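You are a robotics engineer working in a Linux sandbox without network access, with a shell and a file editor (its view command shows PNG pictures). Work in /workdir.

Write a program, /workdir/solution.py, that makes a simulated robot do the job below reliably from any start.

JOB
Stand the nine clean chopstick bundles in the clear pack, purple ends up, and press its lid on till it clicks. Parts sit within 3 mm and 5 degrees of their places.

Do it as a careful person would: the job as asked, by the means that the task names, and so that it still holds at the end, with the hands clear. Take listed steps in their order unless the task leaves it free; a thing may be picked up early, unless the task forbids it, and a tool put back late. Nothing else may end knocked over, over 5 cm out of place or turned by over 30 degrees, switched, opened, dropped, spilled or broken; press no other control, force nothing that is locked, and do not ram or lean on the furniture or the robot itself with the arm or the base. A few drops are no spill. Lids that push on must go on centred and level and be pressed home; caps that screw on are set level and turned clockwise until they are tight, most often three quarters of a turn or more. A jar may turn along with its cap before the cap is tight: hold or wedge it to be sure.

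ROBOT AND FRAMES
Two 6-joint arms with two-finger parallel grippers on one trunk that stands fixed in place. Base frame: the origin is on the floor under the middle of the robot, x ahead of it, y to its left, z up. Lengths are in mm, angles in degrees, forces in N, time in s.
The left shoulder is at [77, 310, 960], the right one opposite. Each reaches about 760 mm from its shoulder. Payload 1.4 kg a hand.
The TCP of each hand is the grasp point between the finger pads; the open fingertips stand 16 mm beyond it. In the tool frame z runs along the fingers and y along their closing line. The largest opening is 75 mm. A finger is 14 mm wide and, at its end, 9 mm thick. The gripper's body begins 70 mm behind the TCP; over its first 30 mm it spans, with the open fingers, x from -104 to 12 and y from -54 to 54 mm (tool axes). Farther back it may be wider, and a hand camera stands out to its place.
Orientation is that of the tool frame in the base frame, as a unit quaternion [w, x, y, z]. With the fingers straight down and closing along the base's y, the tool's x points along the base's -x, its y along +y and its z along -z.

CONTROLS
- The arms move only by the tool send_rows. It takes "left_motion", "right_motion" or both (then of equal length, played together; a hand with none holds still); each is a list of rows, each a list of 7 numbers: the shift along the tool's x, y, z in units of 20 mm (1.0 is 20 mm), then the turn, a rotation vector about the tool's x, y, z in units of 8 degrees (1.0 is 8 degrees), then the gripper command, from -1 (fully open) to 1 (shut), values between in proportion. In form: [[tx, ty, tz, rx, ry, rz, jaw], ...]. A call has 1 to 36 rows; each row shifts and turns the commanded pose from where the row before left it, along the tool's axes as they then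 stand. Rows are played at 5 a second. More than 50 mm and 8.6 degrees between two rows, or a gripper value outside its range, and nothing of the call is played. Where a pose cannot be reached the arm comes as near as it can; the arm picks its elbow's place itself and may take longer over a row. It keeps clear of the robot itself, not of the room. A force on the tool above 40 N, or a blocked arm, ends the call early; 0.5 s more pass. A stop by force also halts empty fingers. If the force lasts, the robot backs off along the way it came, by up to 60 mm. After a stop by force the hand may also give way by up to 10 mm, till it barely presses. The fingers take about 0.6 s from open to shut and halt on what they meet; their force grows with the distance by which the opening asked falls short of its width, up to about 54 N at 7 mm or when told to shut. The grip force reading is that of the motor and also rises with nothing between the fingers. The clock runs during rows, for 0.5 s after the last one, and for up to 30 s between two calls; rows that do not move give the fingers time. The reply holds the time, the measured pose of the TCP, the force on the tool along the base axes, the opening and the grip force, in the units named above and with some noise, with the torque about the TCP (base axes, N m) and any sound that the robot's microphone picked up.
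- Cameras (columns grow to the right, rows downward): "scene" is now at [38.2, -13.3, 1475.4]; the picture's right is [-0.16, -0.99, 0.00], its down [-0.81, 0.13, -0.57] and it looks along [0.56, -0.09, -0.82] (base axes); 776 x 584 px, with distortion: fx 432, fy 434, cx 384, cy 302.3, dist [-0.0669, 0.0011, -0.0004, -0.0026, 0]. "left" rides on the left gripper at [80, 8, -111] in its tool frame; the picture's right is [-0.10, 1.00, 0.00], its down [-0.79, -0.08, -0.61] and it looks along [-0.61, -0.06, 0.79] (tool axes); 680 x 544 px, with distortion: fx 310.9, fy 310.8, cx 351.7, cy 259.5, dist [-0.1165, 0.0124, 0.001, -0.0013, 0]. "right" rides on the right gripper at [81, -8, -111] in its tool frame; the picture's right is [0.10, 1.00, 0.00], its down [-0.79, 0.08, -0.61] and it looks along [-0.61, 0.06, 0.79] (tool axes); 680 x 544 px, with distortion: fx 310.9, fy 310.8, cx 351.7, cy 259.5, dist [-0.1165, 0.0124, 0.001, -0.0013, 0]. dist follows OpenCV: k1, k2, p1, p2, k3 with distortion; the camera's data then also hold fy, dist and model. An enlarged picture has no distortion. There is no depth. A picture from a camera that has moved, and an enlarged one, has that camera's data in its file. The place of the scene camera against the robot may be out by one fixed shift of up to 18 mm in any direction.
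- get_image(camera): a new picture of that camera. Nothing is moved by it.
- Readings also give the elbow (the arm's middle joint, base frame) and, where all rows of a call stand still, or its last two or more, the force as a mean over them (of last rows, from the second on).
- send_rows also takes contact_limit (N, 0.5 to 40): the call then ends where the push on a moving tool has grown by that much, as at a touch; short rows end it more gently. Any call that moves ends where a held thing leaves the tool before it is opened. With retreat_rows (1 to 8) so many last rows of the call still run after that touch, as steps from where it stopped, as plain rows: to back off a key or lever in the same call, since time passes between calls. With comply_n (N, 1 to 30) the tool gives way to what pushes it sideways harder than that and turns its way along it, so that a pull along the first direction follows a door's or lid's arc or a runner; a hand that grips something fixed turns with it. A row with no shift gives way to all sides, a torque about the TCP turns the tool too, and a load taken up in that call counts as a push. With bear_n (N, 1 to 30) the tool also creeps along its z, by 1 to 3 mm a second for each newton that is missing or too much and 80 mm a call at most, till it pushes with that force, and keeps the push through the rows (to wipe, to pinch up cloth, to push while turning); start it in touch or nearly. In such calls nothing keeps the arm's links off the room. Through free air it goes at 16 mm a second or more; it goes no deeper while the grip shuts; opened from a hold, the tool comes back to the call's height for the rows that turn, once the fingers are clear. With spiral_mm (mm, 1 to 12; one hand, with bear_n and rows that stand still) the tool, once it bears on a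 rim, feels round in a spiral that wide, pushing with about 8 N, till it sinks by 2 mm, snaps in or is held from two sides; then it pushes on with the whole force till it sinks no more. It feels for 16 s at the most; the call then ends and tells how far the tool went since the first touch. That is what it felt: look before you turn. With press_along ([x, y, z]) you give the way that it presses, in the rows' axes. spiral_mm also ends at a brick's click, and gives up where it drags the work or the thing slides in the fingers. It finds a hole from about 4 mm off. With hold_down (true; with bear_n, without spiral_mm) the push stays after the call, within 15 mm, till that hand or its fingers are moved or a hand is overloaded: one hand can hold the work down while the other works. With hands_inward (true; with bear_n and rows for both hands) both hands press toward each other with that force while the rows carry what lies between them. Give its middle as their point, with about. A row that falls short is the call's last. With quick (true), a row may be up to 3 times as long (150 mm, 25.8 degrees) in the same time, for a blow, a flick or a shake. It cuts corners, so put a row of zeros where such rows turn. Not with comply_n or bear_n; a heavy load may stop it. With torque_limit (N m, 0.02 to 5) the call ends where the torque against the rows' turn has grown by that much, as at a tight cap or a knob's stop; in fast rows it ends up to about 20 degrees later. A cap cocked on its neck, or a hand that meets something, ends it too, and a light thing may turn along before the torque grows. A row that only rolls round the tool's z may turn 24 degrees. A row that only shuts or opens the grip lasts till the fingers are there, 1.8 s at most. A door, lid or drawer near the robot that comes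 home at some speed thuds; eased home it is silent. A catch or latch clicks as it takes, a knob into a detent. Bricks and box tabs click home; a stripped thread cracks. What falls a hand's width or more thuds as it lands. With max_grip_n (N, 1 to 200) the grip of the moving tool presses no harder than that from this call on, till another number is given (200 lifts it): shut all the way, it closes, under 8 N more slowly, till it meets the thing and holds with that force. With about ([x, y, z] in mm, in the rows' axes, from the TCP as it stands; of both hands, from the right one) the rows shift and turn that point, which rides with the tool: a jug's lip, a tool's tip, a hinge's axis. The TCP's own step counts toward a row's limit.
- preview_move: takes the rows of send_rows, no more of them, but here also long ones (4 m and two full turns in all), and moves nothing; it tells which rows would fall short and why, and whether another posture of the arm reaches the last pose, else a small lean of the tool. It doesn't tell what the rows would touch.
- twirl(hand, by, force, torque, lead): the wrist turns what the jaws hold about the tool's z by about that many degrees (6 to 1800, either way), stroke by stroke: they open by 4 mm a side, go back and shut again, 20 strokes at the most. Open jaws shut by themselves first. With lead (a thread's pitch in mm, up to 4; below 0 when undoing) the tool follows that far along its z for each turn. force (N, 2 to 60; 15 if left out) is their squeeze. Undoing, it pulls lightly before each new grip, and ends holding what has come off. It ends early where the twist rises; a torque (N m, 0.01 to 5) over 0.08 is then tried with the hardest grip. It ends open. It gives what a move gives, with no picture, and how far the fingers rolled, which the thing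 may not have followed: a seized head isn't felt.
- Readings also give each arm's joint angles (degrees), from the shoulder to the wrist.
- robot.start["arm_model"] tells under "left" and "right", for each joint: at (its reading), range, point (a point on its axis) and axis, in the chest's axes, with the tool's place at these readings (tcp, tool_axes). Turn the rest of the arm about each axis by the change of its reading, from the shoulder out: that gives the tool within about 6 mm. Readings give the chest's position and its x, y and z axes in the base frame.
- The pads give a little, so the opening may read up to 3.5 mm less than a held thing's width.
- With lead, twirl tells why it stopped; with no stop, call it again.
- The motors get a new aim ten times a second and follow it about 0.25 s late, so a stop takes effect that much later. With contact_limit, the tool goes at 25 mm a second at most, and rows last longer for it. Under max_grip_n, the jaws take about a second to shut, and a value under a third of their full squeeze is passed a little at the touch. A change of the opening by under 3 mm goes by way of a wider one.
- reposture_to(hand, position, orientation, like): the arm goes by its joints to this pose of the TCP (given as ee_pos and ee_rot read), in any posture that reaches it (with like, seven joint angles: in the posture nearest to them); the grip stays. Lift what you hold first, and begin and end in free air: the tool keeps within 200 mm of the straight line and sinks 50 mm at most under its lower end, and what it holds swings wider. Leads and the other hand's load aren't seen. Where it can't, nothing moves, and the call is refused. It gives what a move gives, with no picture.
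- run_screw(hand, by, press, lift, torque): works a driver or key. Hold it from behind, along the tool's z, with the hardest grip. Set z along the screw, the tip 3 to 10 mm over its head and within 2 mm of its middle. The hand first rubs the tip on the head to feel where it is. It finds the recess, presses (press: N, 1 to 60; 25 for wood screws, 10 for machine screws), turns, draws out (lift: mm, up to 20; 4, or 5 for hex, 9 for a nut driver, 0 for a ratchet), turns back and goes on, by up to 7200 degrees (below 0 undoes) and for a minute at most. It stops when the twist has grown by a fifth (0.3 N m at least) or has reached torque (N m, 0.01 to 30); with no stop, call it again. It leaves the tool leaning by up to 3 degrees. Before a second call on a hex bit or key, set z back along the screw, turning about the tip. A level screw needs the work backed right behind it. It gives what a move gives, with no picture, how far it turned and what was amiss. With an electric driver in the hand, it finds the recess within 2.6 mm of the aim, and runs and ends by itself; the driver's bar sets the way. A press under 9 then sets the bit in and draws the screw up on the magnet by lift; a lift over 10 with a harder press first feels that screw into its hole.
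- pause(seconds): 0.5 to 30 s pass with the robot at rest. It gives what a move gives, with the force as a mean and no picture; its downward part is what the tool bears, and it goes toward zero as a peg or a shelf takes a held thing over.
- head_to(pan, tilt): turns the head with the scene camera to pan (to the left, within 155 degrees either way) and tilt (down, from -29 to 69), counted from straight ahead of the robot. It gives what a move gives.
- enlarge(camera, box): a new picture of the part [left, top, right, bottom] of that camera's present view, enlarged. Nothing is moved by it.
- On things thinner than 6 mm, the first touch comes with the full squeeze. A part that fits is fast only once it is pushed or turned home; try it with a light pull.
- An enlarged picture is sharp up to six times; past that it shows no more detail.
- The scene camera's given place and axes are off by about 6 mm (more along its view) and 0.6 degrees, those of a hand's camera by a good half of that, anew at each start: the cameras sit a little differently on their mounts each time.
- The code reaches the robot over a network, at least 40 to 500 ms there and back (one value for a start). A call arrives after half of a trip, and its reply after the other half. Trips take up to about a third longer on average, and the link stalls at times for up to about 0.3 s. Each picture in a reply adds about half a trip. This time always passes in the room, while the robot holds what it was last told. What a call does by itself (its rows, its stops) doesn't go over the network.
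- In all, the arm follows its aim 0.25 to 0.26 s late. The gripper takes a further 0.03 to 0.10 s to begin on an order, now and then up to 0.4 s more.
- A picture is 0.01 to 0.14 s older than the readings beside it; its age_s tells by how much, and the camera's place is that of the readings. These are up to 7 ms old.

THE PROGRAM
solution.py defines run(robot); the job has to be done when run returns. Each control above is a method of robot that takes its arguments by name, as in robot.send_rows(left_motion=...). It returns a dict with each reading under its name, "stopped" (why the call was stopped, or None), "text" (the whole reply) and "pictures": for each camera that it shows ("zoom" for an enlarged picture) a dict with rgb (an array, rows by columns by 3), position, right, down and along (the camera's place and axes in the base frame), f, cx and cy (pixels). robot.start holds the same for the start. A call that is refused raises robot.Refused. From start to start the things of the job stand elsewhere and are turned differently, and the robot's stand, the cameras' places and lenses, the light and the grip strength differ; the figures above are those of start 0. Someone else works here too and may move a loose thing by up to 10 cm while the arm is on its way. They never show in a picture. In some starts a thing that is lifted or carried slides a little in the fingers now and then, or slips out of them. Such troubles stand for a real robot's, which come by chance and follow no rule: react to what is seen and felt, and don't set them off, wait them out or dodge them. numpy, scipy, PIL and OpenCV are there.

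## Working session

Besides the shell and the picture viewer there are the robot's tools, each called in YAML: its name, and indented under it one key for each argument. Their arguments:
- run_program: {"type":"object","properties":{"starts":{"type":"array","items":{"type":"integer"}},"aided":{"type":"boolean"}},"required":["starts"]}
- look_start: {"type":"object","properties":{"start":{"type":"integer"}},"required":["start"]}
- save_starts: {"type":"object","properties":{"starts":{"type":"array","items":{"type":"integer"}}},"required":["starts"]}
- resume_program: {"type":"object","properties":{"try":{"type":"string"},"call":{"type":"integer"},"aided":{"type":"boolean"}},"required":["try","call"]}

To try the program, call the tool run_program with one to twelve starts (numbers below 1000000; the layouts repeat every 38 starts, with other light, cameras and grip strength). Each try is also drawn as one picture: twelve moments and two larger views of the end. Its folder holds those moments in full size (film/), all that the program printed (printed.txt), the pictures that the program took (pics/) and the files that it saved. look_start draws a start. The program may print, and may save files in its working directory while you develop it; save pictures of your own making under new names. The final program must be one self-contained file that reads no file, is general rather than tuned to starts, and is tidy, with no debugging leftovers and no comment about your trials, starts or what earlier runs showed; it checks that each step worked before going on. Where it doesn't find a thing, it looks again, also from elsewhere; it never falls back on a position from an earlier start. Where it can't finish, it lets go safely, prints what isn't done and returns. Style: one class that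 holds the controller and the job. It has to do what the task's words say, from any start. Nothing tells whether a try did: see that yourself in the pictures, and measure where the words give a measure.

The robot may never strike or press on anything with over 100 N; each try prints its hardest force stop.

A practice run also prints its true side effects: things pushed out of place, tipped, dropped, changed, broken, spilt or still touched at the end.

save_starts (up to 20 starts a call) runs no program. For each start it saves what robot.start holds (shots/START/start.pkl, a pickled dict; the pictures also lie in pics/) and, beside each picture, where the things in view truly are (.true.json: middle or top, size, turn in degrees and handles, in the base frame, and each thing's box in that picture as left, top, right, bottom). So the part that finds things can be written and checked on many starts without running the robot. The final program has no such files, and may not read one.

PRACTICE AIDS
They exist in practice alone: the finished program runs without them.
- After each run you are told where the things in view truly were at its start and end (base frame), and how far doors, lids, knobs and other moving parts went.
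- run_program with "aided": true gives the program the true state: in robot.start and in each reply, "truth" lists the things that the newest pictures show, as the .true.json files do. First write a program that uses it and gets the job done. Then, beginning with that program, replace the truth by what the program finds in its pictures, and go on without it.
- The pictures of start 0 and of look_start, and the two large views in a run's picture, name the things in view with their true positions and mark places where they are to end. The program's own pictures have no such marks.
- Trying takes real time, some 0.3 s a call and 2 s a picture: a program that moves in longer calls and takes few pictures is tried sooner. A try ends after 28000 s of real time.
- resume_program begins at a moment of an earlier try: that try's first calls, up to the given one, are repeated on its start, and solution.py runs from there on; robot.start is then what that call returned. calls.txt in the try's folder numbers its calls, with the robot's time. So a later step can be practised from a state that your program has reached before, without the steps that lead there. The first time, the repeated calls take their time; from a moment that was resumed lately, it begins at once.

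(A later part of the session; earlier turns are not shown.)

run_program:
  starts: [284,285,286,287,288,289,290,291,292,293,294,295]

```text
start 284: the program ran to its end; ended at 999 s after 509 calls; force stops 0; side effects: none; picture: runs/043_start284/film.png
truly, at the start (base frame, mm): chopstick bundle middle [521.0, 12.0, 752.0], turned -91.0 degrees; chopstick bundle middle [498.0, 73.0, 752.0], turned -86.0 degrees; chopstick bundle middle [474.0, 126.0, 752.0], turned -90.0 degrees; chopstick bundle middle [464.0, 181.0, 752.0], turned -95.0 degrees; chopstick bundle middle [484.0, 238.0, 752.0], turned -91.0 degrees; chopstick bundle middle [475.0, -211.0, 752.0], turned -82.0 degrees; chopstick bundle middle [464.0, -330.0, 752.0], turned -91.0 degrees; chopstick bundle middle [455.0, -384.0, 752.0], turned -92.0 degrees; chopstick bundle middle [531.0, -465.0, 752.0], turned -105.0 degrees; clear lid middle [599.0, -84.0, 822.0], turned 163.0 degrees; scrap tray middle [385.0, 495.0, 752.0], turned -90.0 degrees; yellow chopstick rest middle [370.0, -555.0, 748.0], turned 5.0 degrees; blue chopstick rest middle [370.0, -625.0, 748.0], turned -6.0 degrees; thumb nut middle [510.0, 425.0, 747.0], turned -90.0 degrees; thumb nut middle [510.0, 375.0, 747.0], turned -90.0 degrees; element cover middle [470.0, 550.0, 747.0], turned -90.0 degrees
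truly, at the end (base frame, mm): chopstick bundle middle [464.0, -132.0, 872.0], turned -90.0 degrees; chopstick bundle middle [464.0, -70.0, 872.0], turned -90.0 degrees; chopstick bundle middle [433.0, -131.0, 872.0], turned 90.0 degrees; chopstick bundle middle [433.0, -70.0, 872.0], turned 90.0 degrees; chopstick bundle middle [402.0, -99.0, 872.0], turned 90.0 degrees; chopstick bundle middle [465.0, -101.0, 872.0], turned -90.0 degrees; chopstick bundle middle [433.0, -101.0, 872.0], turned 90.0 degrees; chopstick bundle middle [402.0, -132.0, 872.0], turned -90.0 degrees; chopstick bundle middle [402.0, -70.0, 872.0], turned 90.0 degrees; clear lid middle [434.0, -100.0, 949.0], turned 90.0 degrees; scrap tray middle [385.0, 495.0, 752.0], turned -90.0 degrees; yellow chopstick rest middle [370.0, -555.0, 748.0], turned 5.0 degrees; blue chopstick rest middle [370.0, -625.0, 748.0], turned -6.0 degrees; element cover middle [470.0, 550.0, 747.0], turned -90.0 degrees; thumb nut middle [510.0, 425.0, 747.0], turned -90.0 degrees; thumb nut middle [510.0, 375.0, 747.0], turned -90.0 degrees
Done: nine bundles stand in the pack and the lid has clicked home.

start 285: the program ran to its end; ended at 1203 s after 534 calls; force stops 0; side effects: none; picture: runs/043_start285/film.png
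truly, at the start (base frame, mm): chopstick bundle middle [477.0, 66.0, 752.0], turned -92.0 degrees; chopstick bundle middle [471.0, 118.0, 752.0], turned -88.0 degrees; chopstick bundle middle [469.0, 174.0, 752.0], turned -87.0 degrees; chopstick bundle middle [425.0, 225.0, 752.0], turned -89.0 degrees; chopstick bundle middle [400.0, 294.0, 752.0], turned -88.0 degrees; chopstick bundle middle [466.0, -171.0, 752.0], turned -93.0 degrees; chopstick bundle middle [435.0, -273.0, 752.0], turned -90.0 degrees; chopstick bundle middle [437.0, -334.0, 752.0], turned -93.0 degrees; chopstick bundle middle [449.0, -415.0, 752.0], turned -96.0 degrees; clear lid middle [561.0, -44.0, 822.0], turned 118.0 degrees; clear pack middle [385.0, -50.0, 818.0], turned -90.0 degrees; scrap tray middle [335.0, 545.0, 752.0], turned -90.0 degrees; spoilt bundle middle [433.0, -224.0, 752.0], turned -89.0 degrees; thumb nut middle [460.0, 425.0, 747.0], turned -90.0 degrees; thumb nut middle [460.0, 475.0, 747.0], turned -90.0 degrees; element cover middle [420.0, 600.0, 747.0], turned -90.0 degrees
truly, at the end (base frame, mm): chopstick bundle middle [414.0, -81.0, 872.0], turned -91.0 degrees; chopstick bundle middle [415.0, -51.0, 872.0], turned -91.0 degrees; chopstick bundle middle [383.0, -81.0, 872.0], turned 90.0 degrees; chopstick bundle middle [383.0, -19.0, 872.0], turned 90.0 degrees; chopstick bundle middle [352.0, -50.0, 872.0], turned 90.0 degrees; chopstick bundle middle [415.0, -21.0, 872.0], turned -90.0 degrees; chopstick bundle middle [383.0, -52.0, 872.0], turned 90.0 degrees; chopstick bundle middle [352.0, -81.0, 872.0], turned -89.0 degrees; chopstick bundle middle [352.0, -19.0, 872.0], turned 91.0 degrees; clear lid middle [384.0, -51.0, 949.0], turned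 90.0 degrees; yellow chopstick rest middle [320.0, -505.0, 748.0], turned 5.0 degrees; scrap tray middle [335.0, 545.0, 752.0], turned -90.0 degrees; blue chopstick rest middle [320.0, -575.0, 748.0], turned -6.0 degrees; thumb nut middle [460.0, 475.0, 747.0], turned -90.0 degrees; element cover middle [420.0, 600.0, 747.0], turned -90.0 degrees; thumb nut middle [460.0, 425.0, 747.0], turned -90.0 degrees
Setback: the bundle is not where it was.
Done: nine bundles stand in the pack and the lid has clicked home.

start 286: the program ran to its end; ended at 2285 s after 946 calls; force stops 0; side effects: none; picture: runs/043_start286/film.png
truly, at the start (base frame, mm): chopstick bundle middle [552.0, 8.0, 752.0], turned -86.0 degrees; chopstick bundle middle [472.0, 78.0, 752.0], turned -91.0 degrees; chopstick bundle middle [441.0, 138.0, 752.0], turned -90.0 degrees; chopstick bundle middle [495.0, 184.0, 752.0], turned -91.0 degrees; chopstick bundle middle [520.0, 236.0, 752.0], turned -87.0 degrees; chopstick bundle middle [476.0, -228.0, 752.0], turned -89.0 degrees; chopstick bundle middle [584.0, -331.0, 752.0], turned -91.0 degrees; chopstick bundle middle [482.0, -383.0, 752.0], turned -90.0 degrees; chopstick bundle middle [459.0, -472.0, 752.0], turned -91.0 degrees; clear lid middle [694.0, -112.0, 822.0], turned 90.0 degrees; clear pack middle [435.0, -100.0, 818.0], turned -90.0 degrees; scrap tray middle [385.0, 495.0, 752.0], turned -90.0 degrees; spoilt bundle middle [483.0, -274.0, 752.0], turned -89.0 degrees; thumb nut middle [510.0, 425.0, 747.0], turned -90.0 degrees; thumb nut middle [510.0, 375.0, 747.0], turned -90.0 degrees; element cover middle [470.0, 550.0, 747.0], turned -90.0 degrees
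truly, at the end (base frame, mm): chopstick bundle middle [465.0, -132.0, 872.0], turned -91.0 degrees; chopstick bundle middle [465.0, -100.0, 872.0], turned 92.0 degrees; chopstick bundle middle [465.0, -70.0, 872.0], turned -90.0 degrees; chopstick bundle middle [434.0, -99.0, 872.0], turned -90.0 degrees; chopstick bundle middle [402.0, -130.0, 872.0], turned 90.0 degrees; chopstick bundle middle [405.0, -70.0, 872.0], turned -90.0 degrees; chopstick bundle middle [433.0, -130.0, 872.0], turned 90.0 degrees; chopstick bundle middle [434.0, -70.0, 872.0], turned -90.0 degrees; chopstick bundle middle [405.0, -99.0, 872.0], turned 90.0 degrees; clear lid middle [639.0, 220.0, 792.0], turned 34.0 degrees; scrap tray middle [385.0, 495.0, 752.0], turned -90.0 degrees; yellow chopstick rest middle [370.0, -555.0, 748.0], turned 5.0 degrees; blue chopstick rest middle [370.0, -625.0, 748.0], turned -6.0 degrees; element cover middle [470.0, 550.0, 747.0], turned -90.0 degrees; thumb nut middle [510.0, 425.0, 747.0], turned -90.0 degrees; thumb nut middle [510.0, 375.0, 747.0], turned -90.0 degrees
Setback: the bundle slipped out of the fingers.
Setback: the bundle slipped out of the fingers.
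Setback: the left hand missed.
Setback: the bundle has slid in the fingers.
Setback: the left hand missed.
Setback: the lid slipped out of the fingers.
Setback: no hand reaches the lid.
Setback: no hand reaches the lid.
Setback: no hand reaches the lid.
Setback: no hand reaches the lid.
Setback: no hand reaches the lid.
Setback: no hand reaches the lid.
Setback: no hand reaches the lid.
Setback: no hand reaches the lid.
Setback: no hand reaches the lid.
Setback: no hand reaches the lid.
Setback: no hand reaches the lid.
Not done: 9 of nine bundles stand in the pack, and the lid is not home.

start 287: the program ran to its end; ended at 1073 s after 557 calls; force stops 0; side effects: none; picture: runs/043_start287/film.png
truly, at the start (base frame, mm): chopstick bundle middle [522.0, 12.0, 752.0], turned -90.0 degrees; chopstick bundle middle [514.0, 62.0, 752.0], turned -90.0 degrees; chopstick bundle middle [546.0, 141.0, 752.0], turned -90.0 degrees; chopstick bundle middle [659.0, 187.0, 752.0], turned -92.0 degrees; chopstick bundle middle [487.0, 236.0, 752.0], turned -89.0 degrees; chopstick bundle middle [530.0, -220.0, 752.0], turned -91.0 degrees; chopstick bundle middle [549.0, -331.0, 752.0], turned -89.0 degrees; chopstick bundle middle [545.0, -380.0, 752.0], turned -88.0 degrees; chopstick bundle middle [514.0, -456.0, 752.0], turned -89.0 degrees; clear lid middle [686.0, -97.0, 822.0], turned -33.0 degrees; scrap tray middle [435.0, 495.0, 752.0], turned -90.0 degrees; yellow chopstick rest middle [420.0, -555.0, 748.0], turned 5.0 degrees; blue chopstick rest middle [420.0, -625.0, 748.0], turned -6.0 degrees; element cover middle [520.0, 550.0, 747.0], turned -90.0 degrees; thumb nut middle [560.0, 425.0, 747.0], turned -90.0 degrees;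 thumb nut middle [560.0, 375.0, 747.0], turned -90.0 degrees
truly, at the end (base frame, mm): chopstick bundle middle [514.0, -130.0, 872.0], turned 90.0 degrees; chopstick bundle middle [515.0, -99.0, 872.0], turned 90.0 degrees; chopstick bundle middle [483.0, -130.0, 872.0], turned 90.0 degrees; chopstick bundle middle [484.0, -71.0, 872.0], turned -90.0 degrees; chopstick bundle middle [454.0, -101.0, 872.0], turned 91.0 degrees; chopstick bundle middle [515.0, -70.0, 872.0], turned -90.0 degrees; chopstick bundle middle [484.0, -100.0, 872.0], turned 90.0 degrees; chopstick bundle middle [453.0, -132.0, 872.0], turned -89.0 degrees; chopstick bundle middle [453.0, -69.0, 872.0], turned 90.0 degrees; clear lid middle [484.0, -100.0, 949.0], turned -90.0 degrees; scrap tray middle [435.0, 495.0, 752.0], turned -90.0 degrees; yellow chopstick rest middle [420.0, -555.0, 748.0], turned 5.0 degrees; blue chopstick rest middle [420.0, -625.0, 748.0], turned -6.0 degrees; element cover middle [520.0, 550.0, 747.0], turned -90.0 degrees; thumb nut middle [560.0, 425.0, 747.0], turned -90.0 degrees; thumb nut middle [560.0, 375.0, 747.0], turned -90.0 degrees
Setback: the bundle has slid in the fingers.
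Done: nine bundles stand in the pack and the lid has clicked home.

start 288: the program ran to its end; ended at 2012 s after 822 calls; force stops 0; side effects: none; picture: runs/043_start288/film.png
truly, at the start (base frame, mm): chopstick bundle middle [455.0, 40.0, 752.0], turned -91.0 degrees; chopstick bundle middle [449.0, 110.0, 752.0], turned -99.0 degrees; chopstick bundle middle [448.0, 182.0, 752.0], turned -86.0 degrees; chopstick bundle middle [475.0, 246.0, 752.0], turned -90.0 degrees; chopstick bundle middle [474.0, 292.0, 752.0], turned -89.0 degrees; chopstick bundle middle [474.0, -158.0, 752.0], turned -95.0 degrees; chopstick bundle middle [491.0, -279.0, 752.0], turned -90.0 degrees; chopstick bundle middle [508.0, -328.0, 752.0], turned -87.0 degrees; chopstick bundle middle [475.0, -415.0, 752.0], turned -99.0 degrees; clear lid middle [683.0, -49.0, 822.0], turned -151.0 degrees; yellow chopstick rest middle [370.0, -505.0, 748.0], turned 5.0 degrees; scrap tray middle [385.0, 545.0, 752.0], turned -90.0 degrees; blue chopstick rest middle [370.0, -575.0, 748.0], turned -6.0 degrees; thumb nut middle [510.0, 425.0, 747.0], turned -90.0 degrees; thumb nut middle [510.0, 475.0, 747.0], turned -90.0 degrees; element cover middle [470.0, 600.0, 747.0], turned -90.0 degrees
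truly, at the end (base frame, mm): chopstick bundle middle [403.0, -21.0, 872.0], turned -90.0 degrees; chopstick bundle middle [465.0, -51.0, 872.0], turned 90.0 degrees; chopstick bundle middle [465.0, -19.0, 872.0], turned -90.0 degrees; chopstick bundle middle [433.0, -52.0, 872.0], turned -90.0 degrees; chopstick bundle middle [402.0, -81.0, 872.0], turned 90.0 degrees; chopstick bundle middle [465.0, -81.0, 872.0], turned -91.0 degrees; chopstick bundle middle [434.0, -82.0, 872.0], turned 90.0 degrees; chopstick bundle middle [434.0, -20.0, 872.0], turned -90.0 degrees; chopstick bundle middle [404.0, -49.0, 872.0], turned 90.0 degrees; clear lid middle [682.0, -278.0, 792.0], turned 148.0 degrees; yellow chopstick rest middle [370.0, -505.0, 748.0], turned 5.0 degrees; scrap tray middle [385.0, 545.0, 752.0], turned -90.0 degrees; blue chopstick rest middle [370.0, -575.0, 748.0], turned -6.0 degrees; element cover middle [470.0, 600.0, 747.0], turned -90.0 degrees; thumb nut middle [510.0, 475.0, 747.0], turned -90.0 degrees; thumb nut middle [510.0, 425.0, 747.0], turned -90.0 degrees
Setback: the bundle is not where it was.
Setback: the lid slipped out of the fingers.
Setback: no hand reaches the lid.
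Setback: no hand reaches the lid.
Setback: no hand reaches the lid.
Setback: no hand reaches the lid.
Setback: no hand reaches the lid.
Setback: no hand reaches the lid.
Setback: no hand reaches the lid.
Setback: no hand reaches the lid.
Setback: no hand reaches the lid.
Setback: no hand reaches the lid.
Setback: no hand reaches the lid.
Not done: 9 of nine bundles stand in the pack, and the lid is not home.

start 289: the program ran to its end; ended at 1079 s after 530 calls; force stops 0; side effects: none; picture: runs/043_start289/film.png
truly, at the start (base frame, mm): chopstick bundle middle [433.0, 175.0, 752.0], turned -91.0 degrees; chopstick bundle middle [435.0, 222.0, 752.0], turned -91.0 degrees; chopstick bundle middle [425.0, 287.0, 752.0], turned -91.0 degrees; chopstick bundle middle [433.0, 336.0, 752.0], turned -91.0 degrees; chopstick bundle middle [471.0, 382.0, 752.0], turned -91.0 degrees; chopstick bundle middle [473.0, -44.0, 752.0], turned -87.0 degrees; chopstick bundle middle [491.0, -176.0, 752.0], turned -87.0 degrees; chopstick bundle middle [426.0, -226.0, 752.0], turned -89.0 degrees; chopstick bundle middle [385.0, -286.0, 752.0], turned -87.0 degrees; clear lid middle [553.0, 74.0, 822.0], turned -1.0 degrees; yellow chopstick rest middle [320.0, -405.0, 748.0], turned 5.0 degrees; blue chopstick rest middle [320.0, -475.0, 748.0], turned -6.0 degrees; scrap tray middle [335.0, 645.0, 752.0], turned -90.0 degrees; thumb nut middle [460.0, 525.0, 747.0], turned -90.0 degrees; black chopstick middle [500.0, -445.0, 758.0], turned 0.0 degrees; red chopstick middle [500.0, -417.0, 758.0], turned 0.0 degrees
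truly, at the end (base frame, mm): chopstick bundle middle [416.0, 20.0, 872.0], turned 90.0 degrees; chopstick bundle middle [415.0, 50.0, 872.0], turned -90.0 degrees; chopstick bundle middle [384.0, 20.0, 872.0], turned -89.0 degrees; chopstick bundle middle [354.0, 49.0, 872.0], turned -90.0 degrees; chopstick bundle middle [353.0, 20.0, 872.0], turned -91.0 degrees; chopstick bundle middle [418.0, 81.0, 872.0], turned -90.0 degrees; chopstick bundle middle [384.0, 82.0, 872.0], turned -91.0 degrees; chopstick bundle middle [384.0, 50.0, 872.0], turned 90.0 degrees; chopstick bundle middle [353.0, 82.0, 872.0], turned 90.0 degrees; clear lid middle [385.0, 51.0, 949.0], turned 91.0 degrees; blue chopstick rest middle [320.0, -475.0, 748.0], turned -6.0 degrees; yellow chopstick rest middle [320.0, -405.0, 748.0], turned 5.0 degrees; scrap tray middle [335.0, 645.0, 752.0], turned -90.0 degrees; thumb nut middle [460.0, 525.0, 747.0], turned -90.0 degrees; thumb nut middle [460.0, 575.0, 747.0], turned -90.0 degrees; cover clip middle [520.0, 525.0, 749.0], turned -90.0 degrees
Done: nine bundles stand in the pack and the lid has clicked home.

start 290: the program ran to its end; ended at 1059 s after 503 calls; force stops 0; side effects: none; picture: runs/043_start290/film.png
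truly, at the start (base frame, mm): chopstick bundle middle [477.0, 25.0, 752.0], turned -90.0 degrees; chopstick bundle middle [485.0, 72.0, 752.0], turned -91.0 degrees; chopstick bundle middle [450.0, 118.0, 752.0], turned -90.0 degrees; chopstick bundle middle [492.0, 181.0, 752.0], turned -85.0 degrees; chopstick bundle middle [474.0, 242.0, 752.0], turned -89.0 degrees; chopstick bundle middle [505.0, -211.0, 752.0], turned -88.0 degrees; chopstick bundle middle [553.0, -329.0, 752.0], turned -91.0 degrees; chopstick bundle middle [474.0, -377.0, 752.0], turned -88.0 degrees; chopstick bundle middle [535.0, -477.0, 752.0], turned -81.0 degrees; clear lid middle [652.0, -92.0, 822.0], turned -56.0 degrees; scrap tray middle [385.0, 495.0, 752.0], turned -90.0 degrees; yellow chopstick rest middle [370.0, -555.0, 748.0], turned 5.0 degrees; blue chopstick rest middle [370.0, -625.0, 748.0], turned -6.0 degrees; thumb nut middle [510.0, 425.0, 747.0], turned -90.0 degrees; element cover middle [470.0, 550.0, 747.0], turned -90.0 degrees; thumb nut middle [510.0, 375.0, 747.0], turned -90.0 degrees
truly, at the end (base frame, mm): chopstick bundle middle [466.0, -132.0, 872.0], turned -90.0 degrees; chopstick bundle middle [464.0, -70.0, 872.0], turned -90.0 degrees; chopstick bundle middle [433.0, -130.0, 872.0], turned -90.0 degrees; chopstick bundle middle [433.0, -70.0, 872.0], turned -89.0 degrees; chopstick bundle middle [401.0, -99.0, 872.0], turned 90.0 degrees; chopstick bundle middle [466.0, -101.0, 872.0], turned -90.0 degrees; chopstick bundle middle [433.0, -102.0, 872.0], turned 90.0 degrees; chopstick bundle middle [401.0, -131.0, 872.0], turned -91.0 degrees; chopstick bundle middle [404.0, -69.0, 872.0], turned 90.0 degrees; clear lid middle [434.0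, -101.0, 949.0], turned -90.0 degrees; scrap tray middle [385.0, 495.0, 752.0], turned -90.0 degrees; yellow chopstick rest middle [370.0, -555.0, 748.0], turned 5.0 degrees; blue chopstick rest middle [370.0, -625.0, 748.0], turned -6.0 degrees; element cover middle [470.0, 550.0, 747.0], turned -90.0 degrees; thumb nut middle [510.0, 425.0, 747.0], turned -90.0 degrees; thumb nut middle [510.0, 375.0, 747.0], turned -90.0 degrees
Setback: the bundle has slid in the fingers.
Setback: the bundle has slid in the fingers.
Done: nine bundles stand in the pack and the lid has clicked home.

start 291: the program ran to its end; ended at 1723 s after 732 calls; force stops 0; side effects: bundle on the floor; picture: runs/043_start291/film.png
truly, at the start (base frame, mm): chopstick bundle middle [498.0, -40.0, 752.0], turned -87.0 degrees; chopstick bundle middle [448.0, 20.0, 752.0], turned -90.0 degrees; chopstick bundle middle [490.0, 74.0, 752.0], turned -95.0 degrees; chopstick bundle middle [486.0, 142.0, 752.0], turned -90.0 degrees; chopstick bundle middle [481.0, 197.0, 752.0], turned -88.0 degrees; chopstick bundle middle [470.0, -267.0, 752.0], turned -87.0 degrees; chopstick bundle middle [464.0, -381.0, 752.0], turned -91.0 degrees; chopstick bundle middle [527.0, -434.0, 752.0], turned -91.0 degrees; chopstick bundle middle [522.0, -526.0, 752.0], turned -80.0 degrees; clear lid middle [624.0, -160.0, 822.0], turned -106.0 degrees; clear pack middle [435.0, -150.0, 818.0], turned -90.0 degrees; scrap tray middle [385.0, 445.0, 752.0], turned -90.0 degrees; spoilt bundle middle [483.0, -324.0, 752.0], turned -89.0 degrees; thumb nut middle [510.0, 325.0, 747.0], turned -90.0 degrees; thumb nut middle [510.0, 375.0, 747.0], turned -90.0 degrees; element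 cover middle [470.0, 500.0, 747.0], turned -90.0 degrees
truly, at the end (base frame, mm): chopstick bundle middle [465.0, -181.0, 872.0], turned -90.0 degrees; chopstick bundle middle [464.0, -119.0, 872.0], turned -90.0 degrees; chopstick bundle middle [433.0, -182.0, 872.0], turned -91.0 degrees; chopstick bundle middle [402.0, -182.0, 872.0], turned 90.0 degrees; chopstick bundle middle [464.0, -151.0, 872.0], turned -90.0 degrees; chopstick bundle middle [433.0, -150.0, 872.0], turned 90.0 degrees; chopstick bundle middle [433.0, -119.0, 872.0], turned -91.0 degrees; chopstick bundle middle [402.0, -149.0, 872.0], turned 90.0 degrees; clear lid middle [624.0, -160.0, 822.0], turned -106.0 degrees; scrap tray middle [385.0, 445.0, 752.0], turned -90.0 degrees; yellow chopstick rest middle [370.0, -605.0, 748.0], turned 5.0 degrees; element cover middle [470.0, 500.0, 747.0], turned -90.0 degrees; blue chopstick rest middle [370.0, -675.0, 748.0], turned -6.0 degrees; spoilt bundle middle [483.0, -324.0, 752.0], turned -89.0 degrees; thumb nut middle [510.0, 375.0, 747.0], turned -90.0 degrees; thumb nut middle [510.0, 325.0, 747.0], turned -90.0 degrees
Setback: the bundle slipped out of the fingers.
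Setback: no clean bundle is found.
Setback: no clean bundle is found.
Setback: no clean bundle is found.
Setback: no clean bundle is found.
Setback: no clean bundle is found.
Setback: no clean bundle is found.
Setback: no clean bundle is found.
Setback: no clean bundle is found.
Setback: no clean bundle is found.
Setback: no clean bundle is found.
Setback: no clean bundle is found.
Setback: no clean bundle is found.
Not done: 8 of nine bundles stand in the pack, and the lid is not home.

start 292: the program ran to its end; ended at 2136 s after 845 calls; force stops 0; side effects: none; picture: runs/043_start292/film.png
truly, at the start (base frame, mm): chopstick bundle middle [554.0, 5.0, 752.0], turned -97.0 degrees; chopstick bundle middle [565.0, 83.0, 752.0], turned -91.0 degrees; chopstick bundle middle [524.0, 126.0, 752.0], turned -90.0 degrees; chopstick bundle middle [517.0, 184.0, 752.0], turned -88.0 degrees; chopstick bundle middle [526.0, 242.0, 752.0], turned -89.0 degrees; chopstick bundle middle [539.0, -217.0, 752.0], turned -91.0 degrees; chopstick bundle middle [593.0, -328.0, 752.0], turned -93.0 degrees; chopstick bundle middle [548.0, -386.0, 752.0], turned -89.0 degrees; chopstick bundle middle [486.0, -490.0, 752.0], turned -82.0 degrees; clear lid middle [656.0, -110.0, 822.0], turned -152.0 degrees; scrap tray middle [435.0, 495.0, 752.0], turned -90.0 degrees; yellow chopstick rest middle [420.0, -555.0, 748.0], turned 5.0 degrees; blue chopstick rest middle [420.0, -625.0, 748.0], turned -6.0 degrees; element cover middle [520.0, 550.0, 747.0], turned -90.0 degrees; thumb nut middle [560.0, 425.0, 747.0], turned -90.0 degrees; thumb nut middle [560.0, 375.0, 747.0], turned -90.0 degrees
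truly, at the end (base frame, mm): chopstick bundle middle [451.0, -70.0, 872.0], turned -89.0 degrees; chopstick bundle middle [515.0, -101.0, 872.0], turned -90.0 degrees; chopstick bundle middle [515.0, -71.0, 872.0], turned -90.0 degrees; chopstick bundle middle [484.0, -101.0, 872.0], turned 90.0 degrees; chopstick bundle middle [451.0, -130.0, 872.0], turned 91.0 degrees; chopstick bundle middle [517.0, -133.0, 872.0], turned -90.0 degrees; chopstick bundle middle [483.0, -132.0, 872.0], turned 90.0 degrees; chopstick bundle middle [482.0, -68.0, 872.0], turned -90.0 degrees; chopstick bundle middle [453.0, -101.0, 872.0], turned 90.0 degrees; clear lid middle [680.0, 198.0, 792.0], turned -88.0 degrees; yellow chopstick rest middle [420.0, -555.0, 748.0], turned 5.0 degrees; scrap tray middle [435.0, 495.0, 752.0], turned -90.0 degrees; blue chopstick rest middle [420.0, -625.0, 748.0], turned -6.0 degrees; element cover middle [520.0, 550.0, 747.0], turned -90.0 degrees; thumb nut middle [560.0, 425.0, 747.0], turned -90.0 degrees; thumb nut middle [560.0, 375.0, 747.0], turned -90.0 degrees
Setback: the bundle is not where it was.
Setback: the bundle slipped out of the fingers.
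Setback: the lid slipped out of the fingers.
Setback: no hand reaches the lid.
Setback: no hand reaches the lid.
Setback: no hand reaches the lid.
Setback: no hand reaches the lid.
Setback: no hand reaches the lid.
Setback: no hand reaches the lid.
Setback: no hand reaches the lid.
Setback: no hand reaches the lid.
Setback: no hand reaches the lid.
Setback: no hand reaches the lid.
Setback: no hand reaches the lid.
Not done: 9 of nine bundles stand in the pack, and the lid is not home.

start 293: the program ran to its end; ended at 1076 s after 500 calls; force stops 0; side effects: none; picture: runs/043_start293/film.png
truly, at the start (base frame, mm): chopstick bundle middle [394.0, 48.0, 752.0], turned -93.0 degrees; chopstick bundle middle [371.0, 115.0, 752.0], turned -92.0 degrees; chopstick bundle middle [357.0, 183.0, 752.0], turned -91.0 degrees; chopstick bundle middle [383.0, 236.0, 752.0], turned -91.0 degrees; chopstick bundle middle [374.0, 292.0, 752.0], turned -89.0 degrees; chopstick bundle middle [359.0, -156.0, 752.0], turned -80.0 degrees; chopstick bundle middle [409.0, -285.0, 752.0], turned -87.0 degrees; chopstick bundle middle [382.0, -333.0, 752.0], turned -90.0 degrees; chopstick bundle middle [379.0, -406.0, 752.0], turned -89.0 degrees; clear lid middle [471.0, -51.0, 822.0], turned -87.0 degrees; clear pack middle [335.0, -50.0, 818.0], turned -90.0 degrees; spoilt bundle middle [383.0, -224.0, 752.0], turned -89.0 degrees; yellow chopstick rest middle [270.0, -505.0, 748.0], turned 5.0 degrees
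truly, at the end (base frame, mm): chopstick bundle middle [304.0, -18.0, 872.0], turned -90.0 degrees; chopstick bundle middle [366.0, -50.0, 872.0], turned -90.0 degrees; chopstick bundle middle [366.0, -18.0, 872.0], turned -90.0 degrees; chopstick bundle middle [334.0, -50.0, 872.0], turned -90.0 degrees; chopstick bundle middle [303.0, -80.0, 872.0], turned 90.0 degrees; chopstick bundle middle [364.0, -80.0, 872.0], turned 90.0 degrees; chopstick bundle middle [334.0, -82.0, 872.0], turned 90.0 degrees; chopstick bundle middle [335.0, -19.0, 872.0], turned -90.0 degrees; chopstick bundle middle [304.0, -49.0, 872.0], turned 90.0 degrees; clear lid middle [335.0, -50.0, 949.0], turned -90.0 degrees; yellow chopstick rest middle [270.0, -505.0, 748.0], turned 5.0 degrees; scrap tray middle [285.0, 545.0, 752.0], turned -90.0 degrees; blue chopstick rest middle [270.0, -575.0, 748.0], turned -6.0 degrees; thumb nut middle [410.0, 475.0, 747.0], turned -90.0 degrees; thumb nut middle [410.0, 425.0, 747.0], turned -90.0 degrees; element cover middle [370.0, 600.0, 747.0], turned -90.0 degrees
Done: nine bundles stand in the pack and the lid has clicked home.

start 294: the program ran to its end; ended at 1591 s after 673 calls; force stops 0; side effects: none; picture: runs/043_start294/film.png
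truly, at the start (base frame, mm): chopstick bundle middle [442.0, -37.0, 752.0], turned -89.0 degrees; chopstick bundle middle [424.0, 19.0, 752.0], turned -85.0 degrees; chopstick bundle middle [443.0, 83.0, 752.0], turned -89.0 degrees; chopstick bundle middle [419.0, 131.0, 752.0], turned -90.0 degrees; chopstick bundle middle [409.0, 187.0, 752.0], turned -87.0 degrees; chopstick bundle middle [437.0, -247.0, 752.0], turned -84.0 degrees; chopstick bundle middle [456.0, -380.0, 752.0], turned -93.0 degrees; chopstick bundle middle [432.0, -433.0, 752.0], turned -90.0 degrees; chopstick bundle middle [548.0, -497.0, 752.0], turned -85.0 degrees; clear lid middle [521.0, -135.0, 822.0], turned -168.0 degrees; clear pack middle [385.0, -150.0, 818.0], turned -90.0 degrees; spoilt bundle middle [433.0, -324.0, 752.0], turned -89.0 degrees; scrap tray middle [335.0, 445.0, 752.0], turned -90.0 degrees; thumb nut middle [460.0, 325.0, 747.0], turned -90.0 degrees; thumb nut middle [460.0, 375.0, 747.0], turned -90.0 degrees; cover clip middle [520.0, 325.0, 749.0], turned -90.0 degrees
truly, at the end (base frame, mm): chopstick bundle middle [414.0, -181.0, 872.0], turned -90.0 degrees; chopstick bundle middle [415.0, -152.0, 872.0], turned -90.0 degrees; chopstick bundle middle [416.0, -121.0, 872.0], turned -90.0 degrees; chopstick bundle middle [383.0, -151.0, 872.0], turned -91.0 degrees; chopstick bundle middle [352.0, -183.0, 872.0], turned 90.0 degrees; chopstick bundle middle [352.0, -121.0, 872.0], turned -89.0 degrees; chopstick bundle middle [385.0, -182.0, 872.0], turned 90.0 degrees; chopstick bundle middle [384.0, -121.0, 872.0], turned 90.0 degrees; chopstick bundle middle [353.0, -150.0, 872.0], turned 90.0 degrees; clear lid middle [384.0, -151.0, 949.0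], turned 90.0 degrees; scrap tray middle [335.0, 445.0, 752.0], turned -90.0 degrees; yellow chopstick rest middle [320.0, -605.0, 748.0], turned 5.0 degrees; element cover middle [420.0, 500.0, 747.0], turned -90.0 degrees; blue chopstick rest middle [320.0, -675.0, 748.0], turned -6.0 degrees; thumb nut middle [460.0, 375.0, 747.0], turned -90.0 degrees; spoilt bundle middle [433.0, -324.0, 752.0], turned -89.0 degrees
Setback: the bundle slipped out of the fingers.
Setback: the bundle slipped out of the fingers.
Setback: the bundle slipped out of the fingers.
Done: nine bundles stand in the pack and the lid has clicked home.

start 295: the program ran to its end; ended at 1364 s after 590 calls; force stops 0; side effects: none; picture: runs/043_start295/film.png
truly, at the start (base frame, mm): chopstick bundle middle [552.0, 8.0, 752.0], turned -93.0 degrees; chopstick bundle middle [533.0, 74.0, 752.0], turned -89.0 degrees; chopstick bundle middle [518.0, 130.0, 752.0], turned -90.0 degrees; chopstick bundle middle [523.0, 197.0, 752.0], turned -90.0 degrees; chopstick bundle middle [524.0, 242.0, 752.0], turned -89.0 degrees; chopstick bundle middle [557.0, -215.0, 752.0], turned -94.0 degrees; chopstick bundle middle [544.0, -329.0, 752.0], turned -89.0 degrees; chopstick bundle middle [532.0, -383.0, 752.0], turned -90.0 degrees; chopstick bundle middle [586.0, -476.0, 752.0], turned -75.0 degrees; clear lid middle [688.0, -104.0, 822.0], turned -104.0 degrees; scrap tray middle [435.0, 495.0, 752.0], turned -90.0 degrees; yellow chopstick rest middle [420.0, -555.0, 748.0], turned 5.0 degrees; blue chopstick rest middle [420.0, -625.0, 748.0], turned -6.0 degrees; element cover middle [520.0, 550.0, 747.0], turned -90.0 degrees; thumb nut middle [560.0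, 425.0, 747.0], turned -90.0 degrees; thumb nut middle [560.0, 375.0, 747.0], turned -90.0 degrees
truly, at the end (base frame, mm): chopstick bundle middle [451.0, -131.0, 872.0], turned -90.0 degrees; chopstick bundle middle [515.0, -102.0, 872.0], turned 90.0 degrees; chopstick bundle middle [515.0, -70.0, 872.0], turned -90.0 degrees; chopstick bundle middle [452.0, -101.0, 872.0], turned 89.0 degrees; chopstick bundle middle [451.0, -71.0, 872.0], turned 91.0 degrees; chopstick bundle middle [516.0, -133.0, 872.0], turned -90.0 degrees; chopstick bundle middle [483.0, -133.0, 872.0], turned 89.0 degrees; chopstick bundle middle [482.0, -101.0, 872.0], turned -90.0 degrees; chopstick bundle middle [482.0, -71.0, 872.0], turned -90.0 degrees; clear lid middle [484.0, -101.0, 949.0], turned 90.0 degrees; scrap tray middle [435.0, 495.0, 752.0], turned -90.0 degrees; yellow chopstick rest middle [420.0, -555.0, 748.0], turned 5.0 degrees; blue chopstick rest middle [420.0, -625.0, 748.0], turned -6.0 degrees; element cover middle [520.0, 550.0, 747.0], turned -90.0 degrees; thumb nut middle [560.0, 425.0, 747.0], turned -90.0 degrees; thumb nut middle [560.0, 375.0, 747.0], turned -90.0 degrees
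Done: nine bundles stand in the pack and the lid has clicked home.
```

```bash
cd /workdir; for s in 286 288 292 291; do d=runs/043_start$s; ls $d/film | tr '\n' ' '; echo; ls $d/pics | grep -v json | tail -130 | tr '\n' ' ' | cut -c1-1500; echo; done; cat dev/mont.py; head -c 600 runs/043_start286/pics/$(ls runs/043_start286/pics | grep json | tail -1)
```

```text
00_0s.png 01_51s.png 02_172s.png 03_277s.png 04_431s.png 05_643s.png 06_1007s.png 07_1250s.png 08_1474s.png 09_1679s.png 10_2084s.png 11_2285s.png 
574_left.png 596_scene.png 599_left.png 601_left.png 603_left.png 605_left.png 609_right.png 611_right.png 613_right.png 615_right.png 620_right.png 625_right.png 631_zoom.png 633_left.png 641_zoom.png 643_right.png 654_zoom.png 656_left.png 664_zoom.png 665_left.png 682_zoom.png 684_left.png 688_right.png 700_scene.png 703_left.png 705_left.png 707_left.png 709_left.png 713_right.png 715_right.png 717_right.png 719_right.png 722_left.png 729_scene.png 732_left.png 734_left.png 736_left.png 738_left.png 742_right.png 744_right.png 746_right.png 748_right.png 751_left.png 757_scene.png 760_left.png 762_left.png 764_left.png 766_left.png 770_right.png 772_right.png 774_right.png 776_right.png 779_left.png 785_scene.png 788_left.png 790_left.png 792_left.png 794_left.png 798_right.png 800_right.png 802_right.png 804_right.png 807_left.png 813_scene.png 816_left.png 818_left.png 820_left.png 822_left.png 826_right.png 828_right.png 830_right.png 832_right.png 835_left.png 841_scene.png 844_left.png 846_left.png 848_left.png 850_left.png 854_right.png 856_right.png 858_right.png 861_left.png 867_scene.png 870_left.png 872_left.png 874_left.png 876_left.png 880_right.png 882_right.png 884_right.png 886_right.png 889_left.png 895_scene.png 898_left.png 900_left.png 902_left.png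 904_left.png 908_right.png 910_right.png 912_right.png 914_right.png 917_left.png 923_scene.png 926_left.png 928_left.png 930_left.png 932_left.png 936_right.png 938_right.png 941_left.png 947_scene.png 950_l

00_0s.png 01_48s.png 02_122s.png 03_211s.png 04_338s.png 05_533s.png 06_826s.png 07_1018s.png 08_1225s.png 09_1458s.png 10_1738s.png 11_2012s.png 
436_zoom.png 437_left.png 456_zoom.png 459_right.png 462_right.png 467_zoom.png 469_left.png 478_zoom.png 479_left.png 496_zoom.png 500_left.png 505_left.png 511_zoom.png 513_right.png 520_zoom.png 522_left.png 531_zoom.png 532_left.png 549_zoom.png 551_left.png 556_right.png 569_scene.png 572_left.png 574_left.png 576_left.png 578_left.png 582_right.png 584_right.png 586_right.png 588_right.png 592_right.png 598_scene.png 601_left.png 603_left.png 605_left.png 607_left.png 611_right.png 613_right.png 615_right.png 617_right.png 620_right.png 626_scene.png 629_left.png 631_left.png 633_left.png 635_left.png 639_right.png 641_right.png 643_right.png 645_right.png 648_right.png 654_scene.png 657_left.png 659_left.png 661_left.png 663_left.png 667_right.png 669_right.png 671_right.png 673_right.png 676_right.png 682_scene.png 685_left.png 687_left.png 689_left.png 691_left.png 695_right.png 697_right.png 699_right.png 701_right.png 704_right.png 710_scene.png 713_left.png 715_left.png 717_left.png 719_left.png 723_right.png 725_right.png 727_right.png 729_right.png 732_right.png 738_scene.png 741_left.png 743_left.png 745_left.png 747_left.png 751_right.png 753_right.png 755_right.png 757_right.png 760_right.png 766_scene.png 769_left.png 771_left.png 773_left.png 775_left.png 779_right.png 781_right.png 783_right.png 785_right.png 788_right.png 794_scene.png 797_left.png 799_left.png 801_left.png 803_left.png 807_right.png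 809_right.png 811_right.png 813_right.png 816_right.png

00_0s.png 01_49s.png 02_124s.png 03_229s.png 04_376s.png 05_592s.png 06_905s.png 07_1117s.png 08_1325s.png 09_1559s.png 10_1840s.png 11_2136s.png 
459_zoom.png 460_left.png 480_zoom.png 483_right.png 486_right.png 491_zoom.png 494_left.png 503_zoom.png 504_left.png 521_zoom.png 524_left.png 527_left.png 533_zoom.png 535_right.png 542_zoom.png 544_left.png 553_zoom.png 554_left.png 572_zoom.png 574_left.png 578_right.png 591_scene.png 594_left.png 596_left.png 598_left.png 600_left.png 604_right.png 606_right.png 608_right.png 610_right.png 614_left.png 620_scene.png 623_left.png 625_left.png 627_left.png 629_left.png 633_right.png 635_right.png 637_right.png 639_right.png 642_left.png 648_scene.png 651_left.png 653_left.png 655_left.png 657_left.png 661_right.png 663_right.png 665_right.png 667_right.png 670_left.png 676_scene.png 679_left.png 681_left.png 683_left.png 685_left.png 689_right.png 691_right.png 693_right.png 695_right.png 698_left.png 704_scene.png 707_left.png 709_left.png 711_left.png 713_left.png 717_right.png 719_right.png 721_right.png 723_right.png 726_left.png 732_scene.png 735_left.png 737_left.png 739_left.png 741_left.png 745_right.png 747_right.png 749_right.png 751_right.png 754_left.png 760_scene.png 763_left.png 765_left.png 767_left.png 769_left.png 773_right.png 775_right.png 777_right.png 779_right.png 782_left.png 788_scene.png 791_left.png 793_left.png 795_left.png 797_left.png 801_right.png 803_right.png 805_right.png 807_right.png 810_left.png 816_scene.png 819_left.png 821_left.png 823_left.png 825_left.png 829_right.png 831_right.png 833_right.png 835_right.png 838_left.png 844_scen

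00_0s.png 01_56s.png 02_143s.png 03_236s.png 04_371s.png 05_583s.png 06_794s.png 07_1017s.png 08_1153s.png 09_1300s.png 10_1446s.png 11_1723s.png 
355_zoom.png 357_left.png 365_zoom.png 366_left.png 386_zoom.png 389_left.png 394_left.png 400_zoom.png 402_right.png 411_zoom.png 413_left.png 421_zoom.png 422_left.png 442_zoom.png 445_right.png 450_right.png 457_zoom.png 460_left.png 470_zoom.png 471_left.png 490_zoom.png 495_zoom.png 496_scene.png 499_left.png 501_left.png 503_left.png 505_left.png 509_right.png 511_right.png 513_right.png 515_right.png 522_zoom.png 523_scene.png 526_left.png 528_left.png 530_left.png 532_left.png 536_right.png 538_right.png 540_right.png 542_right.png 549_zoom.png 550_scene.png 553_left.png 555_left.png 557_left.png 559_left.png 563_right.png 565_right.png 567_right.png 569_right.png 576_zoom.png 577_scene.png 580_left.png 582_left.png 584_left.png 586_left.png 590_right.png 592_right.png 594_right.png 596_right.png 603_zoom.png 604_scene.png 607_left.png 609_left.png 611_left.png 613_left.png 617_right.png 619_right.png 621_right.png 623_right.png 630_zoom.png 631_scene.png 634_left.png 636_left.png 638_left.png 640_left.png 644_right.png 646_right.png 648_right.png 650_right.png 657_zoom.png 658_scene.png 661_left.png 663_left.png 665_left.png 667_left.png 671_right.png 673_right.png 675_right.png 677_right.png 683_zoom.png 684_scene.png 687_left.png 689_left.png 691_left.png 693_left.png 697_right.png 699_right.png 701_right.png 703_right.png 709_zoom.png 710_scene.png 713_left.png 715_left.png 717_left.png 719_left.png 723_right.png 725_right.png 727_right.png 729_right.png 735_zoom.

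import sys,cv2,numpy as np
def mont(files,out,cols=2,w=776):
    ims=[]
    for f in files:
        im=cv2.imread(f) if isinstance(f,str) else f
        h=int(w*0.76); s=min(w/im.shape[1],h/im.shape[0])
        im=cv2.resize(im,None,fx=s,fy=s,interpolation=cv2.INTER_AREA if s<1 else cv2.INTER_CUBIC)
        c=np.zeros((h,w,3),np.uint8); c[:im.shape[0],:im.shape[1]]=im[:h,:w]
        if isinstance(f,str): cv2.putText(c,'/'.join(f.split('/')[-3::2])[-30:],(4,16),0,0.5,(0,255,255),1)
        ims.append(c)
    while len(ims)%cols: ims.append(np.zeros_like(ims[0]))
    cv2.imwrite(out,np.vstack([np.hstack(ims[i:i+cols]) for i in range(0,len(ims),cols)]))
if __name__=='__main__':
    mont(sys.argv[3:],'/workdir/pics/m.png',int(sys.argv[1]),int(sys.argv[2]))
{"position": [487.1, 471.1, 961.1], "right": [0.865, 0.4977, 0.063], "down": [-0.0163, -0.0977, 0.9951], "along": [0.5014, -0.8619, -0.0764], "f": 310.9, "cx": 351.7, "cy": 259.5, "fy": 310.8, "dist": [-0.1165, 0.0124, 0.001, -0.0013, 0], "model": "radial", "age_s": 0.03}
```

View /workdir/runs/043_start288/film.png

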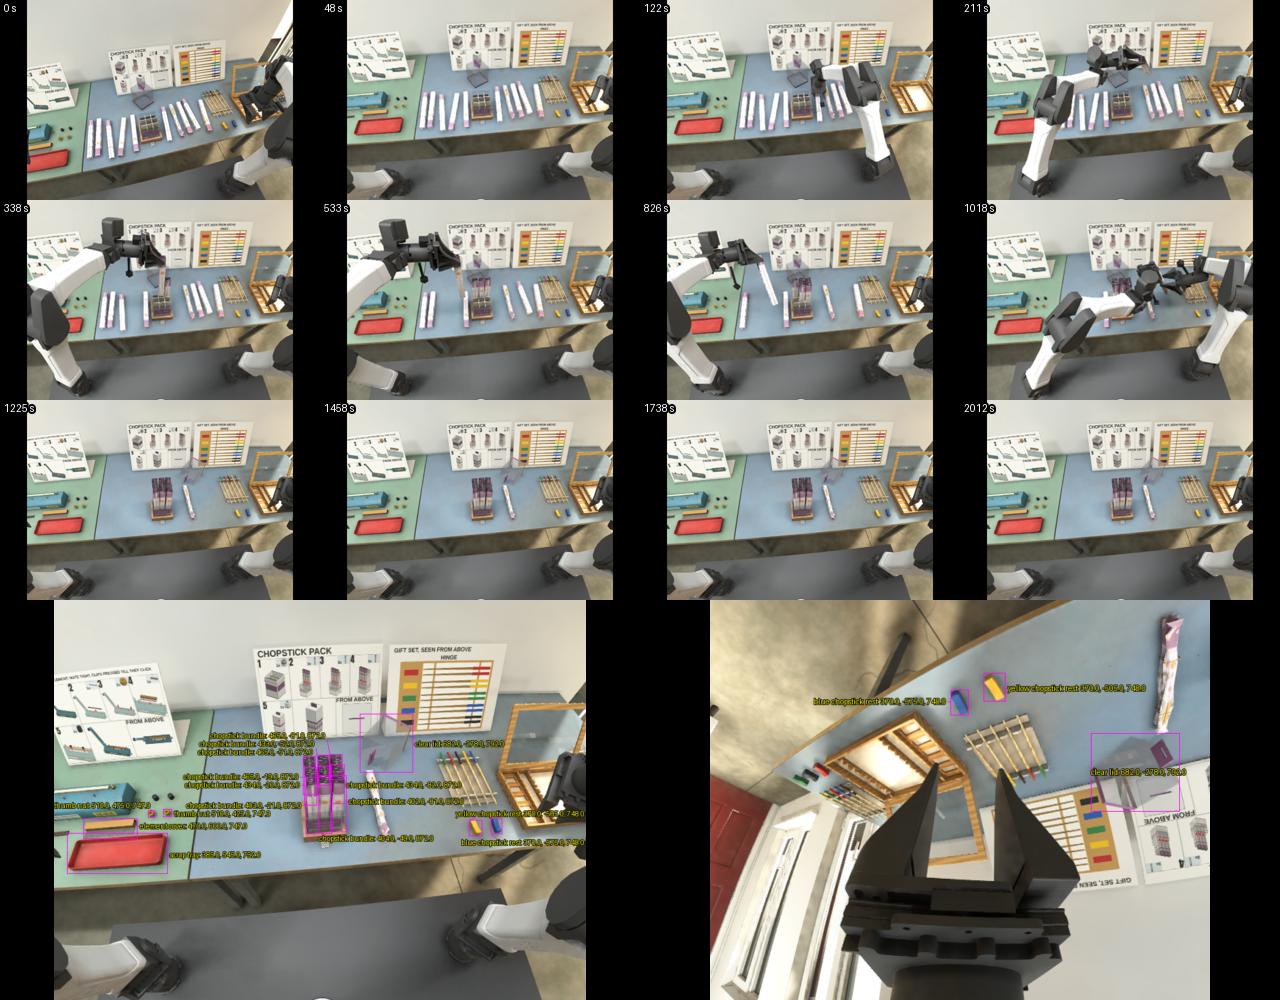

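```bash
cd /workdir/dev; R=../runs/043_start; python3 mont.py 3 620 ${R}286/pics/684_left.png ${R}286/pics/688_right.png ${R}286/pics/700_scene.png ${R}288/pics/551_left.png ${R}288/pics/556_right.png ${R}288/pics/569_scene.png ${R}292/pics/574_left.png ${R}292/pics/578_right.png ${R}292/pics/591_scene.png; for x in "286 682" "288 549" "292 572"; do set -- $x; echo $1; ls ${R}$1/pics | grep png | awk -F_ -v a=$2 '$1>=a && $1<a+25' | tr '\n' ' '; echo; done; cat ../runs/043_start288/calls.txt | sed -n '500,530p'
```

```text
286
682_zoom.png 684_left.png 688_right.png 700_scene.png 703_left.png 705_left.png 
288
549_zoom.png 551_left.png 556_right.png 569_scene.png 572_left.png 
292
572_zoom.png 574_left.png 578_right.png 591_scene.png 594_left.png 596_left.png 
500 1180.2 s get_image
501 1186.8 s send_rows
502 1188.3 s send_rows
503 1193.6 s send_rows
504 1193.8 s get_image
505 1196.5 s send_rows
506 1198.6 s send_rows
507 1200.3 s send_rows
508 1201.3 s send_rows
509 1202.8 s send_rows
510 1205.0 s send_rows
511 1213.4 s send_rows
512 1214.4 s reposture_to
513 1215.7 s send_rows
514 1216.6 s reposture_to
515 1218.2 s send_rows
516 1224.5 s send_rows
517 1224.7 s get_image
518 1226.4 s send_rows
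519 1230.9 s send_rows
520 1231.1 s get_image
521 1234.5 s send_rows
522 1234.7 s get_image
523 1239.5 s send_rows
524 1239.8 s get_image
525 1243.9 s send_rows
526 1244.2 s get_image
527 1249.3 s send_rows
528 1250.8 s send_rows
529 1254.7 s send_rows
530 1254.9 s get_image
```

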